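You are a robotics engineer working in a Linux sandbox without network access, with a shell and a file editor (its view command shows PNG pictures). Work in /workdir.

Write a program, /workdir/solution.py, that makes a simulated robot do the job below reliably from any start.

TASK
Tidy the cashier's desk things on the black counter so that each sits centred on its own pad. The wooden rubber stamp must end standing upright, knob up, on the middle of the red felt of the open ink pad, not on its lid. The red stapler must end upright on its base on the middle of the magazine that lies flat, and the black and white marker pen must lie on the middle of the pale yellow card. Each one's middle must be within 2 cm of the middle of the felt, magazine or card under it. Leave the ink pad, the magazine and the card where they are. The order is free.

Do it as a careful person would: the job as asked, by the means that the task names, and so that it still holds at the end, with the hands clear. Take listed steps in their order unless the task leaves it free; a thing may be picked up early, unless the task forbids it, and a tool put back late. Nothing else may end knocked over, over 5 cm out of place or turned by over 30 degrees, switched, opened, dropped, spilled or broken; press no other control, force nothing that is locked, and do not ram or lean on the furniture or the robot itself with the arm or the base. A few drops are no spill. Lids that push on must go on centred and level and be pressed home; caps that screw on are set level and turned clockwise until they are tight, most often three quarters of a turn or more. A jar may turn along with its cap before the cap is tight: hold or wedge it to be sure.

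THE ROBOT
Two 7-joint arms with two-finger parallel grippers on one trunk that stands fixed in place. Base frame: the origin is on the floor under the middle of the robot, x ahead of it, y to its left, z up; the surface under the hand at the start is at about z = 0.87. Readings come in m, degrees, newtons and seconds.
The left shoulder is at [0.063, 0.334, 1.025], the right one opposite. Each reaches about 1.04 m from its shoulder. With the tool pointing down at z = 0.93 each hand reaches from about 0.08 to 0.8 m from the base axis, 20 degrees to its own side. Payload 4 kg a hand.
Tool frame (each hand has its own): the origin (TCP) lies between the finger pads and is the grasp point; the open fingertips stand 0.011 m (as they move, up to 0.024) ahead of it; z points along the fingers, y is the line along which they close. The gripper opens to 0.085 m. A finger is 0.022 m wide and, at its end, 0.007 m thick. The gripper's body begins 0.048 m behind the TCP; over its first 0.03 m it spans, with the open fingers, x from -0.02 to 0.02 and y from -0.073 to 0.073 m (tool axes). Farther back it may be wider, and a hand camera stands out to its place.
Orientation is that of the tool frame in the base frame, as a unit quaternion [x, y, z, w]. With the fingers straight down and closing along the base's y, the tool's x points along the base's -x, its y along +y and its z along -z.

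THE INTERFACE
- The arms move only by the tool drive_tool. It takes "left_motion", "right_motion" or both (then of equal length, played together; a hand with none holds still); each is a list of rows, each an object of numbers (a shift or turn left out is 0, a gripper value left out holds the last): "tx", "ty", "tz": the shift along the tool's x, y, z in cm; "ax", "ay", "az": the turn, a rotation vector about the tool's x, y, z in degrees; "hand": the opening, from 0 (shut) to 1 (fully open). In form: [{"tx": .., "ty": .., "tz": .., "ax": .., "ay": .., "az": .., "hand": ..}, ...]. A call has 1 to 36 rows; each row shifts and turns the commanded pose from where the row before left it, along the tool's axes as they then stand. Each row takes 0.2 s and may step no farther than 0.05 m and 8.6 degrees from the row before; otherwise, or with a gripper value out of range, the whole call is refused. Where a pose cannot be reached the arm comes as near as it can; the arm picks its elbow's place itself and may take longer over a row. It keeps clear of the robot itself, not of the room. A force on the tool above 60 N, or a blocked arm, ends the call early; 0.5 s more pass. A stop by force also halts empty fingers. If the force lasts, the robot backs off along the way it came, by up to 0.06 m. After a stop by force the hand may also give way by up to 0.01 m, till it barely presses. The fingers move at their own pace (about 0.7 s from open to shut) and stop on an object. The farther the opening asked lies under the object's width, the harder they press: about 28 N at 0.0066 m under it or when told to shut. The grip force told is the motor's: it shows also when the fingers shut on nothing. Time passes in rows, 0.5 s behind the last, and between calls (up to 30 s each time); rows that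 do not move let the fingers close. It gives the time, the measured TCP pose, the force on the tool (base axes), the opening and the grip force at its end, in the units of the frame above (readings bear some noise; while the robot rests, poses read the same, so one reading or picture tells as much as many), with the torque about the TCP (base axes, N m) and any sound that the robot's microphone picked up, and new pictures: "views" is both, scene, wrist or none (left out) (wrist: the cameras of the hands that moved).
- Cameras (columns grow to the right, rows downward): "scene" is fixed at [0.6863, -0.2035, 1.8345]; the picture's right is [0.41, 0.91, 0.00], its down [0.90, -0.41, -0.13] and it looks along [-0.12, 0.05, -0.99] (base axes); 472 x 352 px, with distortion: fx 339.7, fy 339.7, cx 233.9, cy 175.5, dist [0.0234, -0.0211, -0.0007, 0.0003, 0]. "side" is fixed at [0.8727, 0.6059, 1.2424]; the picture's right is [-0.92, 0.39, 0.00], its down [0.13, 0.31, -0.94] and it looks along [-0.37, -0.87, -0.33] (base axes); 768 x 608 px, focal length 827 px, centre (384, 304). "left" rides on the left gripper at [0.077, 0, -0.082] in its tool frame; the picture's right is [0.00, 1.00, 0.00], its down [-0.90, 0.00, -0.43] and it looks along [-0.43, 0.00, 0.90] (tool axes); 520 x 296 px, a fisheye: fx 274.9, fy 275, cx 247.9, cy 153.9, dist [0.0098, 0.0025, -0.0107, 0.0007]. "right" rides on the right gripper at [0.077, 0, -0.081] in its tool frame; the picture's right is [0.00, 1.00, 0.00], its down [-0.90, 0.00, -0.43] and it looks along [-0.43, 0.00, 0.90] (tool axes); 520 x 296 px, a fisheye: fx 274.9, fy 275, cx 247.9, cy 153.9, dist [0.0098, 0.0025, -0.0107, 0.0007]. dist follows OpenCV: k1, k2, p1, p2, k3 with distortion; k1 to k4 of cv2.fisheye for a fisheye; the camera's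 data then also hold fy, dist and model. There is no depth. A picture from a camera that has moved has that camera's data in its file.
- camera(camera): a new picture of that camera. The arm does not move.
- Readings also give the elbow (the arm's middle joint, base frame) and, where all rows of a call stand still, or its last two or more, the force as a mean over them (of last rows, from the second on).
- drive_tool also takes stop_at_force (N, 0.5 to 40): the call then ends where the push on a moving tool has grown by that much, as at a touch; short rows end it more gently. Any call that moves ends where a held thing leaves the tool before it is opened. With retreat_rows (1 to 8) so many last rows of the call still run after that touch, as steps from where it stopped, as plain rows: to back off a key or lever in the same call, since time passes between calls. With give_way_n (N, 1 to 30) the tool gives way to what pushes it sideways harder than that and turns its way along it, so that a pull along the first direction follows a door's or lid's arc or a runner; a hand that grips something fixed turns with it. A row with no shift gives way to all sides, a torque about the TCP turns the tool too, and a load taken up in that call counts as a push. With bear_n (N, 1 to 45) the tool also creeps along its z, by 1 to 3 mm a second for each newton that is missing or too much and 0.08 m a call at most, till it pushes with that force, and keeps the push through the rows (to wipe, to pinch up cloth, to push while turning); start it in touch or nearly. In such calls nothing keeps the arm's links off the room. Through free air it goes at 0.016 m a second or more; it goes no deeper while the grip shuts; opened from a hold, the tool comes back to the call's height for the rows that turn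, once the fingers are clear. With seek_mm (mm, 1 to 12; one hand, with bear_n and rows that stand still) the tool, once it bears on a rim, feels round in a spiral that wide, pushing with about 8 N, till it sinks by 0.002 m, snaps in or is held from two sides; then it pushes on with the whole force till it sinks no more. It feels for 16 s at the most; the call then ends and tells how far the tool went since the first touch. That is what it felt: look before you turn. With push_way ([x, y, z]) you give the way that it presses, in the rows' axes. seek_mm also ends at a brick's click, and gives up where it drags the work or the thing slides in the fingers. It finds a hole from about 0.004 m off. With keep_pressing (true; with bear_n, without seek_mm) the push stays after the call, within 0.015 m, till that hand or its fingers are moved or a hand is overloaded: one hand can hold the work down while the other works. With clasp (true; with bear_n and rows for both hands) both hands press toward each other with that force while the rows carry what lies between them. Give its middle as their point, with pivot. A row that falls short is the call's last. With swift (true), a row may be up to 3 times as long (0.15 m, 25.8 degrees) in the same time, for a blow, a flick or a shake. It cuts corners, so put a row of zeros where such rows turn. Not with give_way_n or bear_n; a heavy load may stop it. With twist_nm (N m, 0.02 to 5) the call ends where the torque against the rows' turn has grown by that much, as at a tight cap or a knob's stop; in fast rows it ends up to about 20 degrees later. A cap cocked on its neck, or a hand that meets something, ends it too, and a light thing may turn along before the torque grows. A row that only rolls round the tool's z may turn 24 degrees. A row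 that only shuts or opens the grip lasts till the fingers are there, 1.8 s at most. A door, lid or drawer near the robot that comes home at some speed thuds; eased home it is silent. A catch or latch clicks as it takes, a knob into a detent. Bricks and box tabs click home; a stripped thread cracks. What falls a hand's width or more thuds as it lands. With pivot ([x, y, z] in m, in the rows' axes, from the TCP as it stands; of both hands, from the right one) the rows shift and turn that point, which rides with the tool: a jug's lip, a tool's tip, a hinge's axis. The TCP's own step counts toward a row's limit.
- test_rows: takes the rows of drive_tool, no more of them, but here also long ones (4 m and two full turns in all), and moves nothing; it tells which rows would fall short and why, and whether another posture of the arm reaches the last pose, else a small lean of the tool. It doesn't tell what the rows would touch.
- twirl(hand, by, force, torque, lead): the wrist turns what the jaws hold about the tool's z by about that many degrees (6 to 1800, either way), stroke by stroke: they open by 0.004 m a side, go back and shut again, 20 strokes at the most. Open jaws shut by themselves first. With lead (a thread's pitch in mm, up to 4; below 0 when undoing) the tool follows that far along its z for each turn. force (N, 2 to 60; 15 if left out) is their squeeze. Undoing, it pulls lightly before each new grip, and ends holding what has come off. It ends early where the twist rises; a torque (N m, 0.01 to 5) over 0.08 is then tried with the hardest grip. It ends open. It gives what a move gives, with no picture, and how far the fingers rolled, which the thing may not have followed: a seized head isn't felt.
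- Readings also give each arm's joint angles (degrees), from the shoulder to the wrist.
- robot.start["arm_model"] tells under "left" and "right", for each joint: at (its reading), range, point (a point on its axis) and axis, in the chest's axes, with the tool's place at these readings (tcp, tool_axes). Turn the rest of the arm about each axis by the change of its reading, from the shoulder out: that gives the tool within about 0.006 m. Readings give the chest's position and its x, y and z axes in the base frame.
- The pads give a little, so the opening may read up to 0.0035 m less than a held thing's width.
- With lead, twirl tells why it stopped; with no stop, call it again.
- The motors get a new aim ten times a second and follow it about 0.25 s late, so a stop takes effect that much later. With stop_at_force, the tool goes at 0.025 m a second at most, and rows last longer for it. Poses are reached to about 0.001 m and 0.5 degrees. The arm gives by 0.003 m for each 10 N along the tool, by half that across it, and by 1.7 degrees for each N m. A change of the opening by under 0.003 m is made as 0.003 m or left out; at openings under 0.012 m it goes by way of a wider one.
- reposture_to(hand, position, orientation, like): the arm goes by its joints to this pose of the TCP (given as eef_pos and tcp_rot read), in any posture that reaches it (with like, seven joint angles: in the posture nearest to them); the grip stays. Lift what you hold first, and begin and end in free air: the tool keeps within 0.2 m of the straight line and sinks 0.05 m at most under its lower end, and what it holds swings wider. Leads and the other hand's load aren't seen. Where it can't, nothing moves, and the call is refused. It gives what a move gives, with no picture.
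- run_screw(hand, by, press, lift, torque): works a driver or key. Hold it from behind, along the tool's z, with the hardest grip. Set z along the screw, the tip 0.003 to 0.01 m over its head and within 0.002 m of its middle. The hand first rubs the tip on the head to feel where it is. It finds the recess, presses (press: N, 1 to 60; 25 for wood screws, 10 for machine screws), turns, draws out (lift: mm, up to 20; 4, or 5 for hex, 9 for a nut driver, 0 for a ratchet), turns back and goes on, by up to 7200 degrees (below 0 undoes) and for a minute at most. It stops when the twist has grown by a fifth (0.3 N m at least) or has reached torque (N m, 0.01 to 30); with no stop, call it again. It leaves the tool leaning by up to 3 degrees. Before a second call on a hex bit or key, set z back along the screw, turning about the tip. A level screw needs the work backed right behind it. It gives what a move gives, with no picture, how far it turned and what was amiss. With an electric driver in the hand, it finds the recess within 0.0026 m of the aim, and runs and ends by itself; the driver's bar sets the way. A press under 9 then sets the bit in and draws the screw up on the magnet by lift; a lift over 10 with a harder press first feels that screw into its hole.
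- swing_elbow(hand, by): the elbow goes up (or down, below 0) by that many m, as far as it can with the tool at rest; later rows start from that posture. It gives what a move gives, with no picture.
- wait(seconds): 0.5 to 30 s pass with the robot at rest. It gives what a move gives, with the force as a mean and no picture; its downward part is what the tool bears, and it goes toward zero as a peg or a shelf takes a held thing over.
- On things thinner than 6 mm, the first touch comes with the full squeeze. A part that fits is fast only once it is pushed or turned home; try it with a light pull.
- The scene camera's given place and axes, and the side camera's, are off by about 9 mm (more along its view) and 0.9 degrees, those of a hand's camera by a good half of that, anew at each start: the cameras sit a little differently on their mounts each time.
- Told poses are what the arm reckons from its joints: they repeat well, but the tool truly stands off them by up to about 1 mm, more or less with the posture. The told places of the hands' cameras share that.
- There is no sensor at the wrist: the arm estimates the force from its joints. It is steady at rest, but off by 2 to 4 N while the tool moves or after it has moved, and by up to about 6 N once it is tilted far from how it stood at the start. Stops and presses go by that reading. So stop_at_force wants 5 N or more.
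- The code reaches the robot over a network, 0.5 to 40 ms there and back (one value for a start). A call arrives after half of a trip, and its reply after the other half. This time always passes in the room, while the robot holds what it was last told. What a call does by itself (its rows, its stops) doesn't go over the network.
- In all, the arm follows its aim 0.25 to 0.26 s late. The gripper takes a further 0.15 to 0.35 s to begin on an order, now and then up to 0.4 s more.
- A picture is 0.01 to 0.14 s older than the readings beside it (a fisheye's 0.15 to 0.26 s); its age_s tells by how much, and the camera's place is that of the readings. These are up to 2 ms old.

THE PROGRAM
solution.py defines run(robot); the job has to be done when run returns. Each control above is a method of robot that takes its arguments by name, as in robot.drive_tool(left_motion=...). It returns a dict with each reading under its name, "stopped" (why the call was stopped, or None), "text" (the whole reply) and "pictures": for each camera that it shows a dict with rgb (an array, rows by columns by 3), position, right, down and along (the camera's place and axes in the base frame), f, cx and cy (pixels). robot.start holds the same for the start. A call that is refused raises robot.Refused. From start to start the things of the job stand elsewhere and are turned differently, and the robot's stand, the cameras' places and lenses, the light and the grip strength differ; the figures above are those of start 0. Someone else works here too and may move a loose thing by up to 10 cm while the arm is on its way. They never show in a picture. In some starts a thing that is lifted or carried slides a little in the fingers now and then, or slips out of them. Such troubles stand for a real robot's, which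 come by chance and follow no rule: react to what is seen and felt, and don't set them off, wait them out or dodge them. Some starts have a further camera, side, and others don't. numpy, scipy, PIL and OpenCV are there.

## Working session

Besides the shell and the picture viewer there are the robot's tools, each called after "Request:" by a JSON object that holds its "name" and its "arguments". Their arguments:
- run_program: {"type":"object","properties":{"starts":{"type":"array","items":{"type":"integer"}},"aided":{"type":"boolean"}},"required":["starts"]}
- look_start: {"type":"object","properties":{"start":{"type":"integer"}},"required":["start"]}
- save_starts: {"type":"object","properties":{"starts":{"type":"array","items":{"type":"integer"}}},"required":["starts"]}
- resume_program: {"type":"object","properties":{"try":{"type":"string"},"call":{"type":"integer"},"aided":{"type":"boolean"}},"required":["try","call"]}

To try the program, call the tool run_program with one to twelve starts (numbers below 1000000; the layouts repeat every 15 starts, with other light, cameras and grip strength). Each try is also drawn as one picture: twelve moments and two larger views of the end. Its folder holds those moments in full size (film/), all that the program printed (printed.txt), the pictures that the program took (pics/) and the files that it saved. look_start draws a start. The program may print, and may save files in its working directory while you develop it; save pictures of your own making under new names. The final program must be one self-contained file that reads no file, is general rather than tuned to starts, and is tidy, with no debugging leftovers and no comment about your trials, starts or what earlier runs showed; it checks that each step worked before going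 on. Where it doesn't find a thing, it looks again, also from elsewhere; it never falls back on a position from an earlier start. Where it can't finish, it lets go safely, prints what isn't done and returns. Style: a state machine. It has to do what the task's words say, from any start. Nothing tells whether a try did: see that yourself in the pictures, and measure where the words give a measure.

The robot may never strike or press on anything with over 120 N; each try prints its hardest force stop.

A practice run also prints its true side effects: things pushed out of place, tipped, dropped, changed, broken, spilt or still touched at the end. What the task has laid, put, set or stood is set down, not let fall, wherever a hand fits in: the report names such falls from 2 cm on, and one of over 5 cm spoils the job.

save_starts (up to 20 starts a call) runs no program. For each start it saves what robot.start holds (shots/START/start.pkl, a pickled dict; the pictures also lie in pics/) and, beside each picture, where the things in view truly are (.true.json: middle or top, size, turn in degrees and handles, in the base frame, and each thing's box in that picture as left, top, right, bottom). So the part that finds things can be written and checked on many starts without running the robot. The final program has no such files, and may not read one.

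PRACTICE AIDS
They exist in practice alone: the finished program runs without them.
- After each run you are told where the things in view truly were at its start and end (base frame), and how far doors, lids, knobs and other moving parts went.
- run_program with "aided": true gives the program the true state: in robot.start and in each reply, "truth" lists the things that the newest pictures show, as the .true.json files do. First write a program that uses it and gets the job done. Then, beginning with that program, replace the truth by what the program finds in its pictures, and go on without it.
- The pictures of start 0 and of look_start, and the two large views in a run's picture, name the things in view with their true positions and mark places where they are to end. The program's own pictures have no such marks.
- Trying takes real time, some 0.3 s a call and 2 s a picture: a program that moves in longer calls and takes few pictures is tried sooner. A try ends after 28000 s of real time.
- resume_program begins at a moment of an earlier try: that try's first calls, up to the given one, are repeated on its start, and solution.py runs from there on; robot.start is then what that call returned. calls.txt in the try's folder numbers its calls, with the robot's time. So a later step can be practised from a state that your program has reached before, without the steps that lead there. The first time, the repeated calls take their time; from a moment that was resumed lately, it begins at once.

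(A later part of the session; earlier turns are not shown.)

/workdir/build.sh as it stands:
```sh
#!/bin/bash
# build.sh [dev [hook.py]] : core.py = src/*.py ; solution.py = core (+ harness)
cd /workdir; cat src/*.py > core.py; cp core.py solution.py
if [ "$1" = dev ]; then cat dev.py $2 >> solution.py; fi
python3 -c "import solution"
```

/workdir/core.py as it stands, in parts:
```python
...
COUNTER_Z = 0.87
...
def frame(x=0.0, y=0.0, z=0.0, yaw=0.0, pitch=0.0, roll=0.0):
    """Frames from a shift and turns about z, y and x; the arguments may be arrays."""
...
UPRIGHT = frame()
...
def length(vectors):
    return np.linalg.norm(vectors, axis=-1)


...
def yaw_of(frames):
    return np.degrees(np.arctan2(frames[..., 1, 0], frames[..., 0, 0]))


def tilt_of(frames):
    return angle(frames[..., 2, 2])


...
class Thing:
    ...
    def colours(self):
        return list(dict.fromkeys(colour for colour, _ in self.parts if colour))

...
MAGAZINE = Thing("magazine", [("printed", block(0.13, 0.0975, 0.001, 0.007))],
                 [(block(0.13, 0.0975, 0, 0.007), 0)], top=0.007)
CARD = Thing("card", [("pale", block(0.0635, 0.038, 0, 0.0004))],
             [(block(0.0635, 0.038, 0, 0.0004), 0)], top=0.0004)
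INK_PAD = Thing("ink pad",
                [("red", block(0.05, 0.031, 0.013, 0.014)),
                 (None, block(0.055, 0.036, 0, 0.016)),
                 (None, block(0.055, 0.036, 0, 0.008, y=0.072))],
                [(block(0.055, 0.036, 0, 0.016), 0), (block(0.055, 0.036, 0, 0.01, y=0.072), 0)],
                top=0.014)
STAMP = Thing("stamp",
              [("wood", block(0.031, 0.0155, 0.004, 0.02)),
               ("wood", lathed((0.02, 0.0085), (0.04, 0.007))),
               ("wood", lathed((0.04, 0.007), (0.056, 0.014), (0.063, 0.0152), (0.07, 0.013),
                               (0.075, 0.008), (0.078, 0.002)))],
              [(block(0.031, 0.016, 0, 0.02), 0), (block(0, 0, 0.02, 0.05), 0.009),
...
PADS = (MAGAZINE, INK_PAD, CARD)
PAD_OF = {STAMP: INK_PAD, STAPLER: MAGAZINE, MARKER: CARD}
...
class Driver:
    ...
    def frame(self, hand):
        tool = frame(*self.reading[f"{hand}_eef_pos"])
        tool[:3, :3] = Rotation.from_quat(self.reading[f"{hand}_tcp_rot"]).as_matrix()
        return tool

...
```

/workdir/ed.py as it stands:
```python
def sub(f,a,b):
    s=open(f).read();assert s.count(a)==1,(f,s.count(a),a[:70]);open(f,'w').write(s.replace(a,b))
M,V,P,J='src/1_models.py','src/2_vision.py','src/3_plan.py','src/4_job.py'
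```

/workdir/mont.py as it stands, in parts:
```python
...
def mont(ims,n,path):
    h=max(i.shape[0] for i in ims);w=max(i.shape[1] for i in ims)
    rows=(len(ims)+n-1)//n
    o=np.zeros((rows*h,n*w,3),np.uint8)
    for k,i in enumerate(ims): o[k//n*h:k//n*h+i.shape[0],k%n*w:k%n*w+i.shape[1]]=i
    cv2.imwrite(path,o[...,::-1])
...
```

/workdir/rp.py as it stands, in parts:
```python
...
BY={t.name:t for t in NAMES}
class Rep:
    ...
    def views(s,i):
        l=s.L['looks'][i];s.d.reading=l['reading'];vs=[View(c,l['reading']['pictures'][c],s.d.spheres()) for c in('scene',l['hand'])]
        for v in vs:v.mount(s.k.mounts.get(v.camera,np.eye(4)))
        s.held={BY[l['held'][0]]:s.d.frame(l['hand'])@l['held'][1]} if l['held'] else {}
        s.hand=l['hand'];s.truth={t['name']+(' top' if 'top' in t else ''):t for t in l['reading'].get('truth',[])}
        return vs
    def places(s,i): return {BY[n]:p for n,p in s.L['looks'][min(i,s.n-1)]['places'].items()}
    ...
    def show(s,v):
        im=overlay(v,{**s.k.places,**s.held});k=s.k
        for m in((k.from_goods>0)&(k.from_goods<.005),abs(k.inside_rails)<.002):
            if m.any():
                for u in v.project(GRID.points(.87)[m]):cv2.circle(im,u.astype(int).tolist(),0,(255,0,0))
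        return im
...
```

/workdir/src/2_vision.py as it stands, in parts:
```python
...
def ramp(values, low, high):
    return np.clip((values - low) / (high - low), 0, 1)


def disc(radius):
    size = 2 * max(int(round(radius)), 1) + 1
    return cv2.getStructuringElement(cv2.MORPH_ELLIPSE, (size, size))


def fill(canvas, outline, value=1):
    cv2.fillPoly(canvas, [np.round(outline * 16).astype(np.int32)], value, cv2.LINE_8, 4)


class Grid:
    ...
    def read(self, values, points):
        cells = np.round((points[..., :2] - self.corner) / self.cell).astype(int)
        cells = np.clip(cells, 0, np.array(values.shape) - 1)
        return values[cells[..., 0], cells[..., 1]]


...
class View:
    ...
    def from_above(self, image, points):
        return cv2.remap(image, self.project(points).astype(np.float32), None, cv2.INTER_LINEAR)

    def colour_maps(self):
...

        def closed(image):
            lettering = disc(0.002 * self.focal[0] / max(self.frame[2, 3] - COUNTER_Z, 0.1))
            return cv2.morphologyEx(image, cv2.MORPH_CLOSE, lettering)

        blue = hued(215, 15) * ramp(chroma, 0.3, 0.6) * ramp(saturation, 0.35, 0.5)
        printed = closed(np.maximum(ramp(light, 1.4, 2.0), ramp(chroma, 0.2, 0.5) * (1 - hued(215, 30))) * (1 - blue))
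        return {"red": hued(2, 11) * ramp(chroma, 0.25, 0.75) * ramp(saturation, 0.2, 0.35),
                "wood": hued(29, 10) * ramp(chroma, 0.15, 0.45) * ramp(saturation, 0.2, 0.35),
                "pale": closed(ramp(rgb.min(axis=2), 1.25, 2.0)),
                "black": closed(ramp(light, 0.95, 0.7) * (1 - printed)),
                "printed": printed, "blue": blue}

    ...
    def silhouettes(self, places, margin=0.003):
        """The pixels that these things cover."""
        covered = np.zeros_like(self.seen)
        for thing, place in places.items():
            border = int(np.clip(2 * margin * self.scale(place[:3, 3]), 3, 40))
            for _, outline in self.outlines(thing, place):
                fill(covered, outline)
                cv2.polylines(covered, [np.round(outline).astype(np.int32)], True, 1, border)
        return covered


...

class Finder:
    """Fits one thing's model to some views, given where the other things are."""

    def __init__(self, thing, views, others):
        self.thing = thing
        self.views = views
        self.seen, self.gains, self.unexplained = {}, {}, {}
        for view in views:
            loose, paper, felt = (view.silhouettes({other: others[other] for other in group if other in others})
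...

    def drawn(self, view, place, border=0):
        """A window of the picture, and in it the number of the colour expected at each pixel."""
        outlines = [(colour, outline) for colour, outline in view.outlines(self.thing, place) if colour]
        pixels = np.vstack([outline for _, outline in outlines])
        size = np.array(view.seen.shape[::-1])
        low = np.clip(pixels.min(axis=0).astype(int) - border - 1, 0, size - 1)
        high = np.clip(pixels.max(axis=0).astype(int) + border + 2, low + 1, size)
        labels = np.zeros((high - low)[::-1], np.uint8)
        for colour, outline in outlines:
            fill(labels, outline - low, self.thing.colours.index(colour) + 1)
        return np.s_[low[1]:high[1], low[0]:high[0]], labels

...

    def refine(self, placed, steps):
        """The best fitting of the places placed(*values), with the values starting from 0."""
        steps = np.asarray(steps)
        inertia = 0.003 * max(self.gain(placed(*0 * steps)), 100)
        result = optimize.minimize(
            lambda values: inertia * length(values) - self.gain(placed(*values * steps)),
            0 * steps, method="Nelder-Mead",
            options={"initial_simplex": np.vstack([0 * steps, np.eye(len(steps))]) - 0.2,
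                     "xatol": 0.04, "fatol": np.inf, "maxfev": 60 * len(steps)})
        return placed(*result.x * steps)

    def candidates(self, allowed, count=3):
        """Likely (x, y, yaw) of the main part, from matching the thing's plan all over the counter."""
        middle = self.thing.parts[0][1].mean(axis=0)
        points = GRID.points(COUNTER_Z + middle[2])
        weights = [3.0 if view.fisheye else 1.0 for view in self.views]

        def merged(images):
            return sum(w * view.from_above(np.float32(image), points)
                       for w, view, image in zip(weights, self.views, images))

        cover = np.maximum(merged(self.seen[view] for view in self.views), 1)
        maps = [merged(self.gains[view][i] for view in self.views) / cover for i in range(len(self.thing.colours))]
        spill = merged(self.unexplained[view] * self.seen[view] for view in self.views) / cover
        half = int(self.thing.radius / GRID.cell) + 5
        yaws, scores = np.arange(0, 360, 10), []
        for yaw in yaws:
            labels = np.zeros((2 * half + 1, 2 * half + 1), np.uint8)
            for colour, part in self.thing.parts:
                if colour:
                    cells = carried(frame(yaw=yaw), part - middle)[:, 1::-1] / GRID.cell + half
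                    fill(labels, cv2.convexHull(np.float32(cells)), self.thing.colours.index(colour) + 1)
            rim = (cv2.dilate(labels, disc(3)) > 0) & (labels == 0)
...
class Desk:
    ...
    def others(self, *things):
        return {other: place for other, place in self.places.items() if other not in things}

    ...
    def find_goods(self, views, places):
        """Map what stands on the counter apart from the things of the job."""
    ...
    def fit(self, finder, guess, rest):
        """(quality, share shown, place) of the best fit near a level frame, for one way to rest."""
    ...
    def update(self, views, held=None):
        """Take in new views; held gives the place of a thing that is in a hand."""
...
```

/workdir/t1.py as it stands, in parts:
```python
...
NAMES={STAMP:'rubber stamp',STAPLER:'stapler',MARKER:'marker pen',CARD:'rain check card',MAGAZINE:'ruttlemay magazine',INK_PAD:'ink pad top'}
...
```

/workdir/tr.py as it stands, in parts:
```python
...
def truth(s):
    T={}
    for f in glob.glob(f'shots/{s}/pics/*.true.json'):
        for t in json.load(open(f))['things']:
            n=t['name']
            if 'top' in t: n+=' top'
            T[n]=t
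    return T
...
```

View /workdir/tmp/a.png

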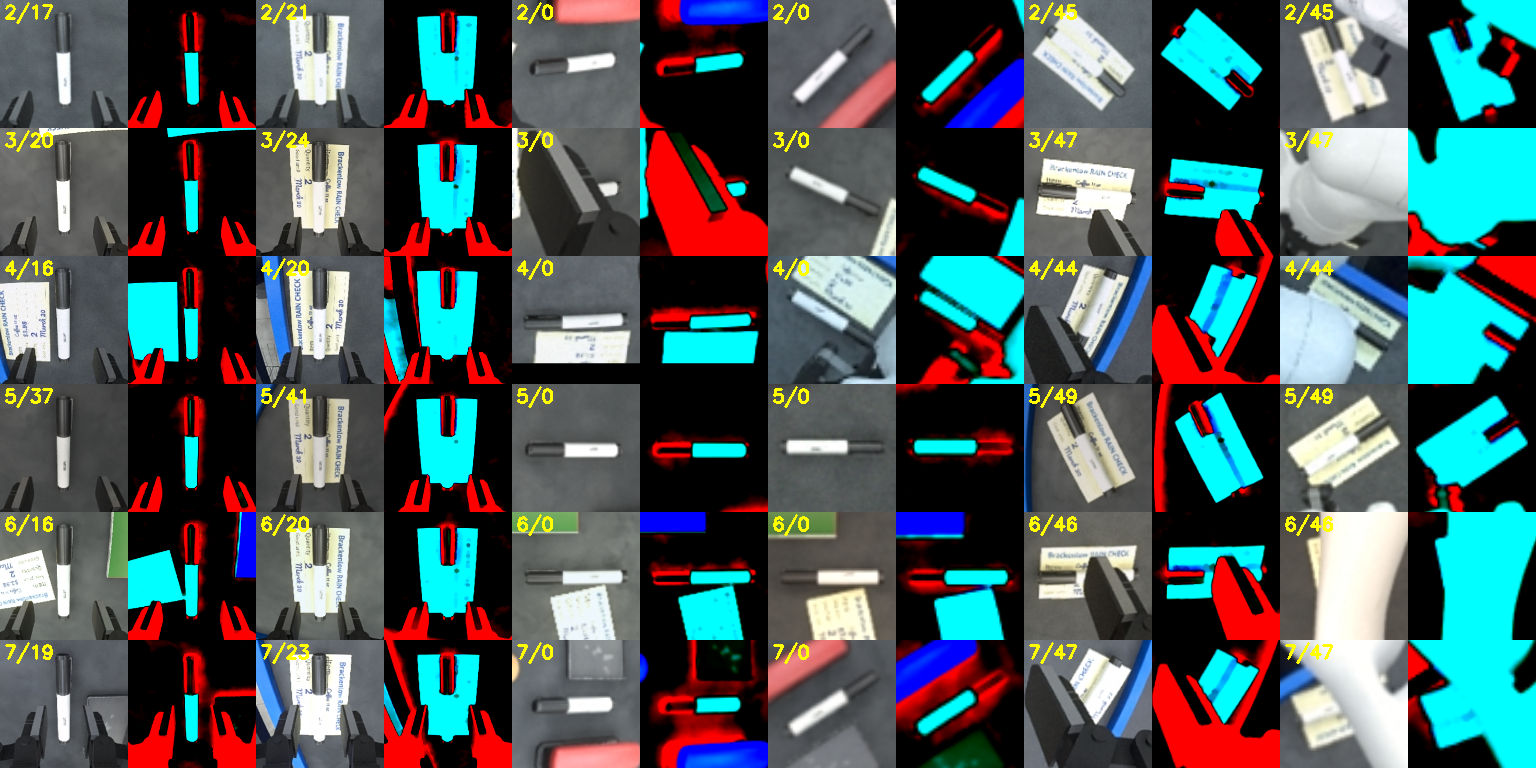

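```bash
cd /workdir && nproc && cat > /tmp/e2.py <<'EOF'
from ed import *
s=open(V).read()
a=s.index('class Finder:');b=s.index('    def drawn(')
s=s[:a]+'''class Evidence:
    """What one view can tell of one thing, given where the other things are."""

    def __init__(self, thing, view, others):
        def covered(things, margin):
            return view.silhouettes({other: others[other] for other in things if other in others}, margin)

        self.thing, self.view = thing, view
        self.seen = view.seen > covered(PAD_OF, 0.003)
        # A colour tells nothing on a pad of that colour. Glossy black shows best on paper.
        on_paper = covered((CARD, MAGAZINE), -0.003)
        worth = {"pale": 1 - covered((CARD, MAGAZINE), 0.003), "red": 1 - covered((INK_PAD,), 0.003),
                 "black": 0.6 + 2 * on_paper}
        maps = dict(view.maps, black=np.where(on_paper, 1 - view.maps["printed"], view.maps["black"]))
        self.maps = [maps[colour] for colour in thing.colours]
        self.worths = [np.float32(worth.get(colour, 1) * self.seen) for colour in thing.colours]
        self.votes = [(2 * image - 1) * np.where(image > 0.5, worth, self.seen)
                      for image, worth in zip(self.maps, self.worths)]
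        self.unexplained = self.maps[0] * self.worths[0]

    def drawn(self, place, border=0):
        """A window of the picture, the number of the colour expected at each of its pixels,
        and the area that the whole thing would cover."""
        outlines = [(colour, outline) for colour, outline in self.view.outlines(self.thing, place) if colour]
        pixels = np.vstack([outline for _, outline in outlines])
        size = np.array(self.seen.shape[::-1])
        low = np.clip(pixels.min(axis=0).astype(int) - border - 1, 0, size - 1)
        high = np.clip(pixels.max(axis=0).astype(int) + border + 2, low + 1, size)
        labels = np.zeros((high - low)[::-1], np.uint8)
        for colour, outline in outlines:
            fill(labels, outline - low, self.thing.colours.index(colour) + 1)
        area = sum(cv2.contourArea(outline) for _, outline in outlines)
        return np.s_[low[1]:high[1], low[0]:high[0]], labels, max(area, np.count_nonzero(labels), 1)

    def gain(self, place):
        """Pixels of the right colour less pixels of a wrong one."""
        window, labels, _ = self.drawn(place)
        return sum(float(votes[window][labels == number].sum()) for number, votes in enumerate(self.votes, 1))

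    def judge(self, place):
        """How well the thing fits there (1 at best), the share of it that shows, and the view's weight."""
        scale = min(self.view.scale(place[:3, 3]), 3000)
        window, labels, area = self.drawn(place, int(0.01 * scale) + 2)
        seen = self.seen[window]
        rim = cv2.dilate(labels, disc(0.01 * scale + 1)) > 0
        rim &= seen & (cv2.dilate(labels, disc(0.002 * scale)) == 0)
        quality, shown = 1 - self.unexplained[window][rim].sum() / (rim.sum() + 1), 0.0
        for number, (image, worth) in enumerate(zip(self.maps, self.worths), 1):
            region = seen & (labels == number)
            wanted = 1 if number == 1 else 0.8
            quality -= max((wanted - image[window][region]).sum() / (region.sum() + 2), 0)
            shown += worth[window][region].sum() / area
        return quality, min(shown, 1), min(shown, 1) ** 2 * scale ** 0.5


class Finder:
    """Fits one thing's model to some views."""

    def __init__(self, thing, views, others):
        self.thing = thing
        self.evidence = [Evidence(thing, view, others) for view in views]

    def gain(self, place):
        return sum(evidence.gain(place) for evidence in self.evidence)

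    def judge(self, place):
        """How well the thing fits there, and the largest share of it that a view shows."""
        qualities, shown, weights = np.transpose([evidence.judge(place) for evidence in self.evidence])
        return qualities @ weights / (weights.sum() + 1e-9), shown.max()

'''+s[s.index('    def refine('):]
open(V,'w').write(s)
sub(V,'''        weights = [3.0 if view.fisheye else 1.0 for view in self.views]

        def merged(images):
            return sum(w * view.from_above(np.float32(image), points)
                       for w, view, image in zip(weights, self.views, images))

        cover = np.maximum(merged(self.seen[view] for view in self.views), 1)
        maps = [merged(self.gains[view][i] for view in self.views) / cover for i in range(len(self.thing.colours))]
        spill = merged(self.unexplained[view] * self.seen[view] for view in self.views) / cover
''','''        layers = sum((3 if each.view.fisheye else 1)
                     * each.view.from_above(np.float32(np.dstack([each.seen, each.unexplained, *each.votes])), points)
                     for each in self.evidence)
        _, spill, *maps = cv2.split(layers / np.maximum(layers[..., :1], 1))
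''')
sub(V,'''            border = int(np.clip(2 * margin * self.scale(place[:3, 3]), 3, 40))''','''            border = int(np.clip(2 * abs(margin) * self.scale(place[:3, 3]), 2, 40))''')
sub(V,'''True, 1, border)''','''True, int(margin > 0), border)''')
sub(V,'''        """The pixels that these things cover."""''','''        """The pixels that these things cover, grown (or shrunk) by a margin."""''')
sub(V,'''        def closed(image):
            lettering = disc(0.002 * self.focal[0] / max(self.frame[2, 3] - COUNTER_Z, 0.1))
            return cv2.morphologyEx(image, cv2.MORPH_CLOSE, lettering)
''','''        def closed(image, radius=0.002):
            """The same without lettering or glints."""
            size = radius * self.focal[0] / max(self.frame[2, 3] - COUNTER_Z, 0.1)
            return cv2.morphologyEx(image, cv2.MORPH_CLOSE, disc(size))
''')
sub(V,'''closed(ramp(light, 0.95, 0.7) * (1 - printed)),''','''(1 - printed) * (0.4 + 0.6 * closed(ramp(light, 0.92, 0.7), 0.006)),''')
EOF
PYTHONPATH=. python3 /tmp/e2.py; ./build.sh dev
cat > ev.py <<'EOF'
"""ev.py MODE RUNGLOB...: track = sequential replay; cold = no prior for loose things"""
import os;os.environ['OMP_NUM_THREADS']=os.environ['OPENBLAS_NUM_THREADS']='1'
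from rp import *
import glob,multiprocessing as mp
cv2.setNumThreads(1)
def err(t,p,T):
    c=np.array(T.get('centre',T.get('top')));m=90 if t is MAGAZINE else 180 if t in(CARD,STAMP) else 360
    return length(p[:2,3]-c[:2])*1000,abs((yaw_of(p)-T['yaw']+m/2)%m-m/2)
def one(a):
    mode,run=a;r=Rep(run);out=[];last=None;seen=[]
    r.k.places=r.places(6)
    for i in range(6 if mode=='track' else 0,r.n):
        l=r.L['looks'][i];key=np.r_[l['reading']['left_eef_pos'],l['reading']['right_eef_pos'],l['reading'][l['hand']+'_tcp_rot'],len([x for x in r.L['looks'][:i+1] if x['held']])]
        if any(abs(key-k).max()<.01 for k in seen):continue
        seen.append(key)
        vs=r.views(i)
        if last and not r.held and last in r.places(i):r.k.places[last]=r.places(i)[last]
        last=next(iter(r.held),None)
        if mode=='cold':
            r.k.places={t:p for t,p in r.places(max(i,6)).items() if t in PADS}
            if i==0:r.k.find_goods(vs,r.places(6))
        t0=time.time();r.k.update(vs,r.held);dt=time.time()-t0
        for t,n in NAMES.items():
            if t in r.held or n not in r.truth:continue
            if t in r.k.places:
                p=r.k.places[t];q,sh=Finder(t,vs,{**r.k.others(t),**r.held}).judge(p);out.append((run,i,t.name,*err(t,p,r.truth[n]),q,sh,tilt_of(p),dt))
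            else:out.append((run,i,t.name,np.nan,np.nan,0,0,0,dt))
    return out
if __name__=='__main__':
    runs=sorted(os.path.basename(x) for g in sys.argv[2:] for x in glob.glob('runs/'+g))
    O=sum(mp.Pool().map(one,[(sys.argv[1],r) for r in runs],1),[])
    for t in NAMES:
        A=np.array([o[3:] for o in O if o[2]==t.name],float);ok=A[:,0]<15;v=ok&(A[:,3]>.3)
        print(f'{t.name:9}n {len(A)} lost {np.isnan(A[:,0]).sum()} wrong {(A[:,0]>=15).sum()} e',np.percentile(A[ok,0],[50,95,100]).round(1),'yaw',np.percentile(A[ok,1],[50,95,100]).round(),'q',np.percentile(A[v,2],[0,2,10,50]).round(2))
    print('cpu',np.percentile([o[-1] for o in O],[50,100]))
    bad=[o for o in O if (o[3]>7 or o[4]>25 or o[7]>5 or (np.isnan(o[3]) and sys.argv[1]=='track'))]
    for o in bad[:30]:print(o[0],o[1],o[2],np.round(o[3:8],2))
EOF
time python3 ev.py track '007*' '008*'; time python3 ev.py cold '007*' '008*'
```

```text
2
stamp    n 131 lost 0 wrong 0 e [2.6 6.  7.4] yaw [ 7. 17. 22.] q [0.64 0.67 0.69 0.79]
stapler  n 131 lost 0 wrong 1 e [ 2.6  7.5 11.6] yaw [  1. 178. 179.] q [0.81 0.84 0.88 0.94]
marker   n 131 lost 0 wrong 0 e [ 2.   6.9 11.3] yaw [1. 5. 9.] q [0.73 0.78 0.82 0.9 ]
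card     n 145 lost 0 wrong 0 e [0.7 1.8 2.2] yaw [0. 1. 1.] q [0.82 0.86 0.95 0.97]
magazine n 145 lost 0 wrong 0 e [1.4 2.8 4.3] yaw [0. 1. 1.] q [0.93 0.95 0.96 0.97]
ink pad  n 145 lost 0 wrong 0 e [1.2 3.2 4.7] yaw [0. 1. 2.] q [0.81 0.9  0.95 0.96]
cpu [1.166 2.237]
007_start0 6 stapler [  4.74 176.89   0.97   0.94   0.  ]
007_start0 7 stapler [  5.39 177.65   0.97   0.95   0.  ]
007_start0 8 stapler [  5.44 177.61   0.97   0.95   0.  ]
007_start0 9 stapler [  3.64 176.84   0.97   1.     0.  ]
007_start0 10 stapler [  4.64 177.09   0.97   1.     0.  ]
008_start2 6 stapler [  2.53 176.7    0.97   1.     0.  ]
008_start2 8 stapler [  2.6  176.72   0.97   1.     0.  ]
008_start2 9 stapler [  4.27 176.61   0.97   0.75   0.  ]
008_start2 10 stapler [  4.33 174.14   0.95   0.77   0.  ]
008_start2 19 stamp [7.43 4.85 0.7  0.76 0.  ]
008_start2 21 stapler [7.03 0.15 0.84 1.   0.  ]
008_start3 20 stapler [  1.3  178.13   0.92   1.     0.  ]
008_start3 21 stapler [  2.06 177.53   0.92   1.     0.  ]
008_start3 22 stapler [  2.07 177.73   0.92   1.     0.  ]
008_start3 23 stapler [  2.13 177.8    0.92   1.     0.  ]
008_start3 24 stapler [  1.97 177.78   0.92   1.     0.  ]
008_start4 23 marker [7.16 8.99 0.92 0.4  0.  ]
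008_start5 13 marker [7.11 0.74 0.84 0.74 0.  ]
008_start5 42 marker [7.16 7.91 0.9  0.82 0.  ]
008_start6 6 stapler [  6.93 174.04   0.88   0.94   0.  ]
008_start6 7 stapler [  5.49 174.92   0.97   0.87   0.  ]
008_start6 8 stapler [ 18.72 173.78   0.86   1.     0.  ]
008_start6 11 marker [11.29  0.82  0.82  0.76  0.  ]
008_start6 12 marker [11.29  0.82  0.82  0.13  0.  ]
008_start6 13 marker [11.29  0.82  0.88  0.3   0.  ]
008_start6 15 stapler [  2.38 179.27   0.96   1.     0.  ]
008_start6 16 stapler [ 11.65 179.48   0.96   0.86   0.  ]
008_start6 17 stapler [ 11.65 179.48   0.34   0.01   0.  ]
008_start6 18 stapler [ 11.65 179.48   0.79   0.24   0.  ]
008_start6 19 stapler [  9.32 176.38   0.96   0.97   0.  ]
stamp    n 173 lost 4 wrong 1 e [ 2.3  7.3 14.7] yaw [ 6. 17. 21.] q [0.63 0.67 0.7  0.8 ]
stapler  n 173 lost 18 wrong 1 e [ 2.3  5.9 12.5] yaw [  0. 178. 179.] q [0.8  0.86 0.89 0.95]
marker   n 173 lost 56 wrong 7 e [ 1.9  6.  12.1] yaw [1. 2. 7.] q [0.73 0.77 0.81 0.88]
card     n 187 lost 0 wrong 0 e [0.8 1.8 2.6] yaw [0. 1. 2.] q [0.71 0.76 0.84 0.97]
magazine n 187 lost 0 wrong 0 e [1.3 2.7 4.1] yaw [0. 1. 1.] q [0.9  0.94 0.96 0.97]
ink pad  n 187 lost 7 wrong 6 e [1.5 3.2 3.9] yaw [0. 1. 2.] q [0.63 0.9  0.95 0.97]
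cpu [1.834 3.237]
007_start0 2 stapler [  3.62 177.19   0.97   1.     0.  ]
007_start0 6 stapler [  5.27 177.46   0.97   0.94   0.  ]
007_start0 7 stapler [  5.5  177.     0.97   0.95   0.  ]
007_start0 8 stapler [  4.59 177.38   0.97   0.94   0.  ]
007_start0 10 stapler [  5.15 177.69   0.97   1.     0.  ]
007_start0 23 marker [576.28  36.2    0.71   0.83   0.  ]
008_start2 1 stapler [  2.7  176.86   0.97   1.     0.  ]
008_start2 2 stapler [  2.7  176.86   0.97   1.     0.  ]
008_start2 6 stapler [  2.8  176.73   0.97   1.     0.  ]
008_start2 7 stapler [  2.89 176.75   0.97   1.     0.  ]
008_start2 8 stapler [  2.8  176.73   0.97   1.     0.  ]
008_start2 10 ink pad [176.34  11.71   0.62   0.99   0.  ]
008_start2 19 stamp [8.29 1.61 0.68 0.74 0.  ]
008_start2 23 marker [595.2   86.17   0.72   0.82   0.  ]
008_start2 24 marker [595.3   86.21   0.72   0.82   0.  ]
008_start2 25 marker [597.56  84.9    0.72   0.82   0.  ]
008_start2 26 marker [596.39  85.25   0.72   0.83   0.  ]
008_start2 27 marker [595.87  84.26   0.74   0.83   0.  ]
008_start3 20 stapler [  1.75 177.79   0.92   1.     0.  ]
008_start3 21 stapler [  2.45 177.76   0.92   1.     0.  ]
008_start3 22 stapler [  2.45 177.76   0.92   1.     0.  ]
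008_start3 23 stapler [  2.4  177.87   0.92   1.     0.  ]
008_start3 24 stapler [  2.29 177.8    0.92   1.     0.  ]
008_start4 8 stapler [36.71 11.03  0.61  0.67  0.  ]
008_start4 20 stamp [7.45 9.05 0.67 0.74 0.  ]
008_start5 4 stapler [ 10.82 179.31   0.99   0.66   0.  ]
008_start5 13 marker [7.24 1.68 0.84 0.76 0.  ]
008_start5 41 stapler [7.25 1.04 0.89 1.   0.  ]
008_start5 42 stamp [10.75  6.2   0.83  0.84  0.  ]
008_start6 6 stapler [  6.93 174.04   0.88   0.94   0.  ]
real	1m28.067s
user	2m37.298s
sys	0m0.552s

real	3m29.015s
user	6m2.769s
sys	0m1.798s
```

```bash
cd /workdir && cat > cold.py <<'EOF'
from rp import *
ims=[]
for a in sys.argv[2:]:
    if '_' in a:r=Rep(a);continue
    i=int(a);vs=r.views(i);t=BY[sys.argv[1]];r.k.places=r.places(max(i,6));r.k.find_goods(vs,r.k.places);r.k.places.pop(t,None)
    T=r.truth[NAMES[t]];c=T.get('centre',T.get('top'));F=Finder(t,vs,r.k.others(t))
    print(i,c,T['yaw'],'true fit',np.round(r.k.fit(F,frame(c[0],c[1],0,T['yaw']),UPRIGHT)[:2],2),'cands',np.array(list(F.candidates(r.k.inside_rails>0))).ravel())
    r.k.update(vs,r.held)
    if t in r.k.places:print('   ',r.k.places[t][:3,3],[np.round(e.judge(r.k.places[t]),2) for e in F.evidence])
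    ims+=[lab(r.show(v),i) for v in vs]
mont(ims[0::2]+ims[1::2],len(ims)//2,'tmp/a.png')
EOF
python3 cold.py marker 007_start0 23 008_start2 23 21
```

```text
23 [0.672, -0.203, 0.879] 29.0 true fit [0.98 0.89] cands [  0.5    -0.774  60.      0.772  -0.806 120.      0.356  -0.77  110.   ]
23 [0.474, -0.155, 0.879] 155.0 true fit [0.91 0.84] cands [  0.5    -0.766  70.      0.48   -0.802 220.      0.34   -0.722 310.   ]
    [ 0.508 -0.749  0.87 ] [array([ 0.72,  0.82, 12.24]), array([1., 0., 0.])]
21 [0.474, -0.155, 0.879] 155.0 true fit [0.98 1.  ] cands [  0.5    -0.766  70.      0.48   -0.802 220.      0.34   -0.722 310.   ]
    [ 0.508 -0.749  0.87 ] [array([ 0.71,  0.82, 12.21]), array([1., 0., 0.])]
```

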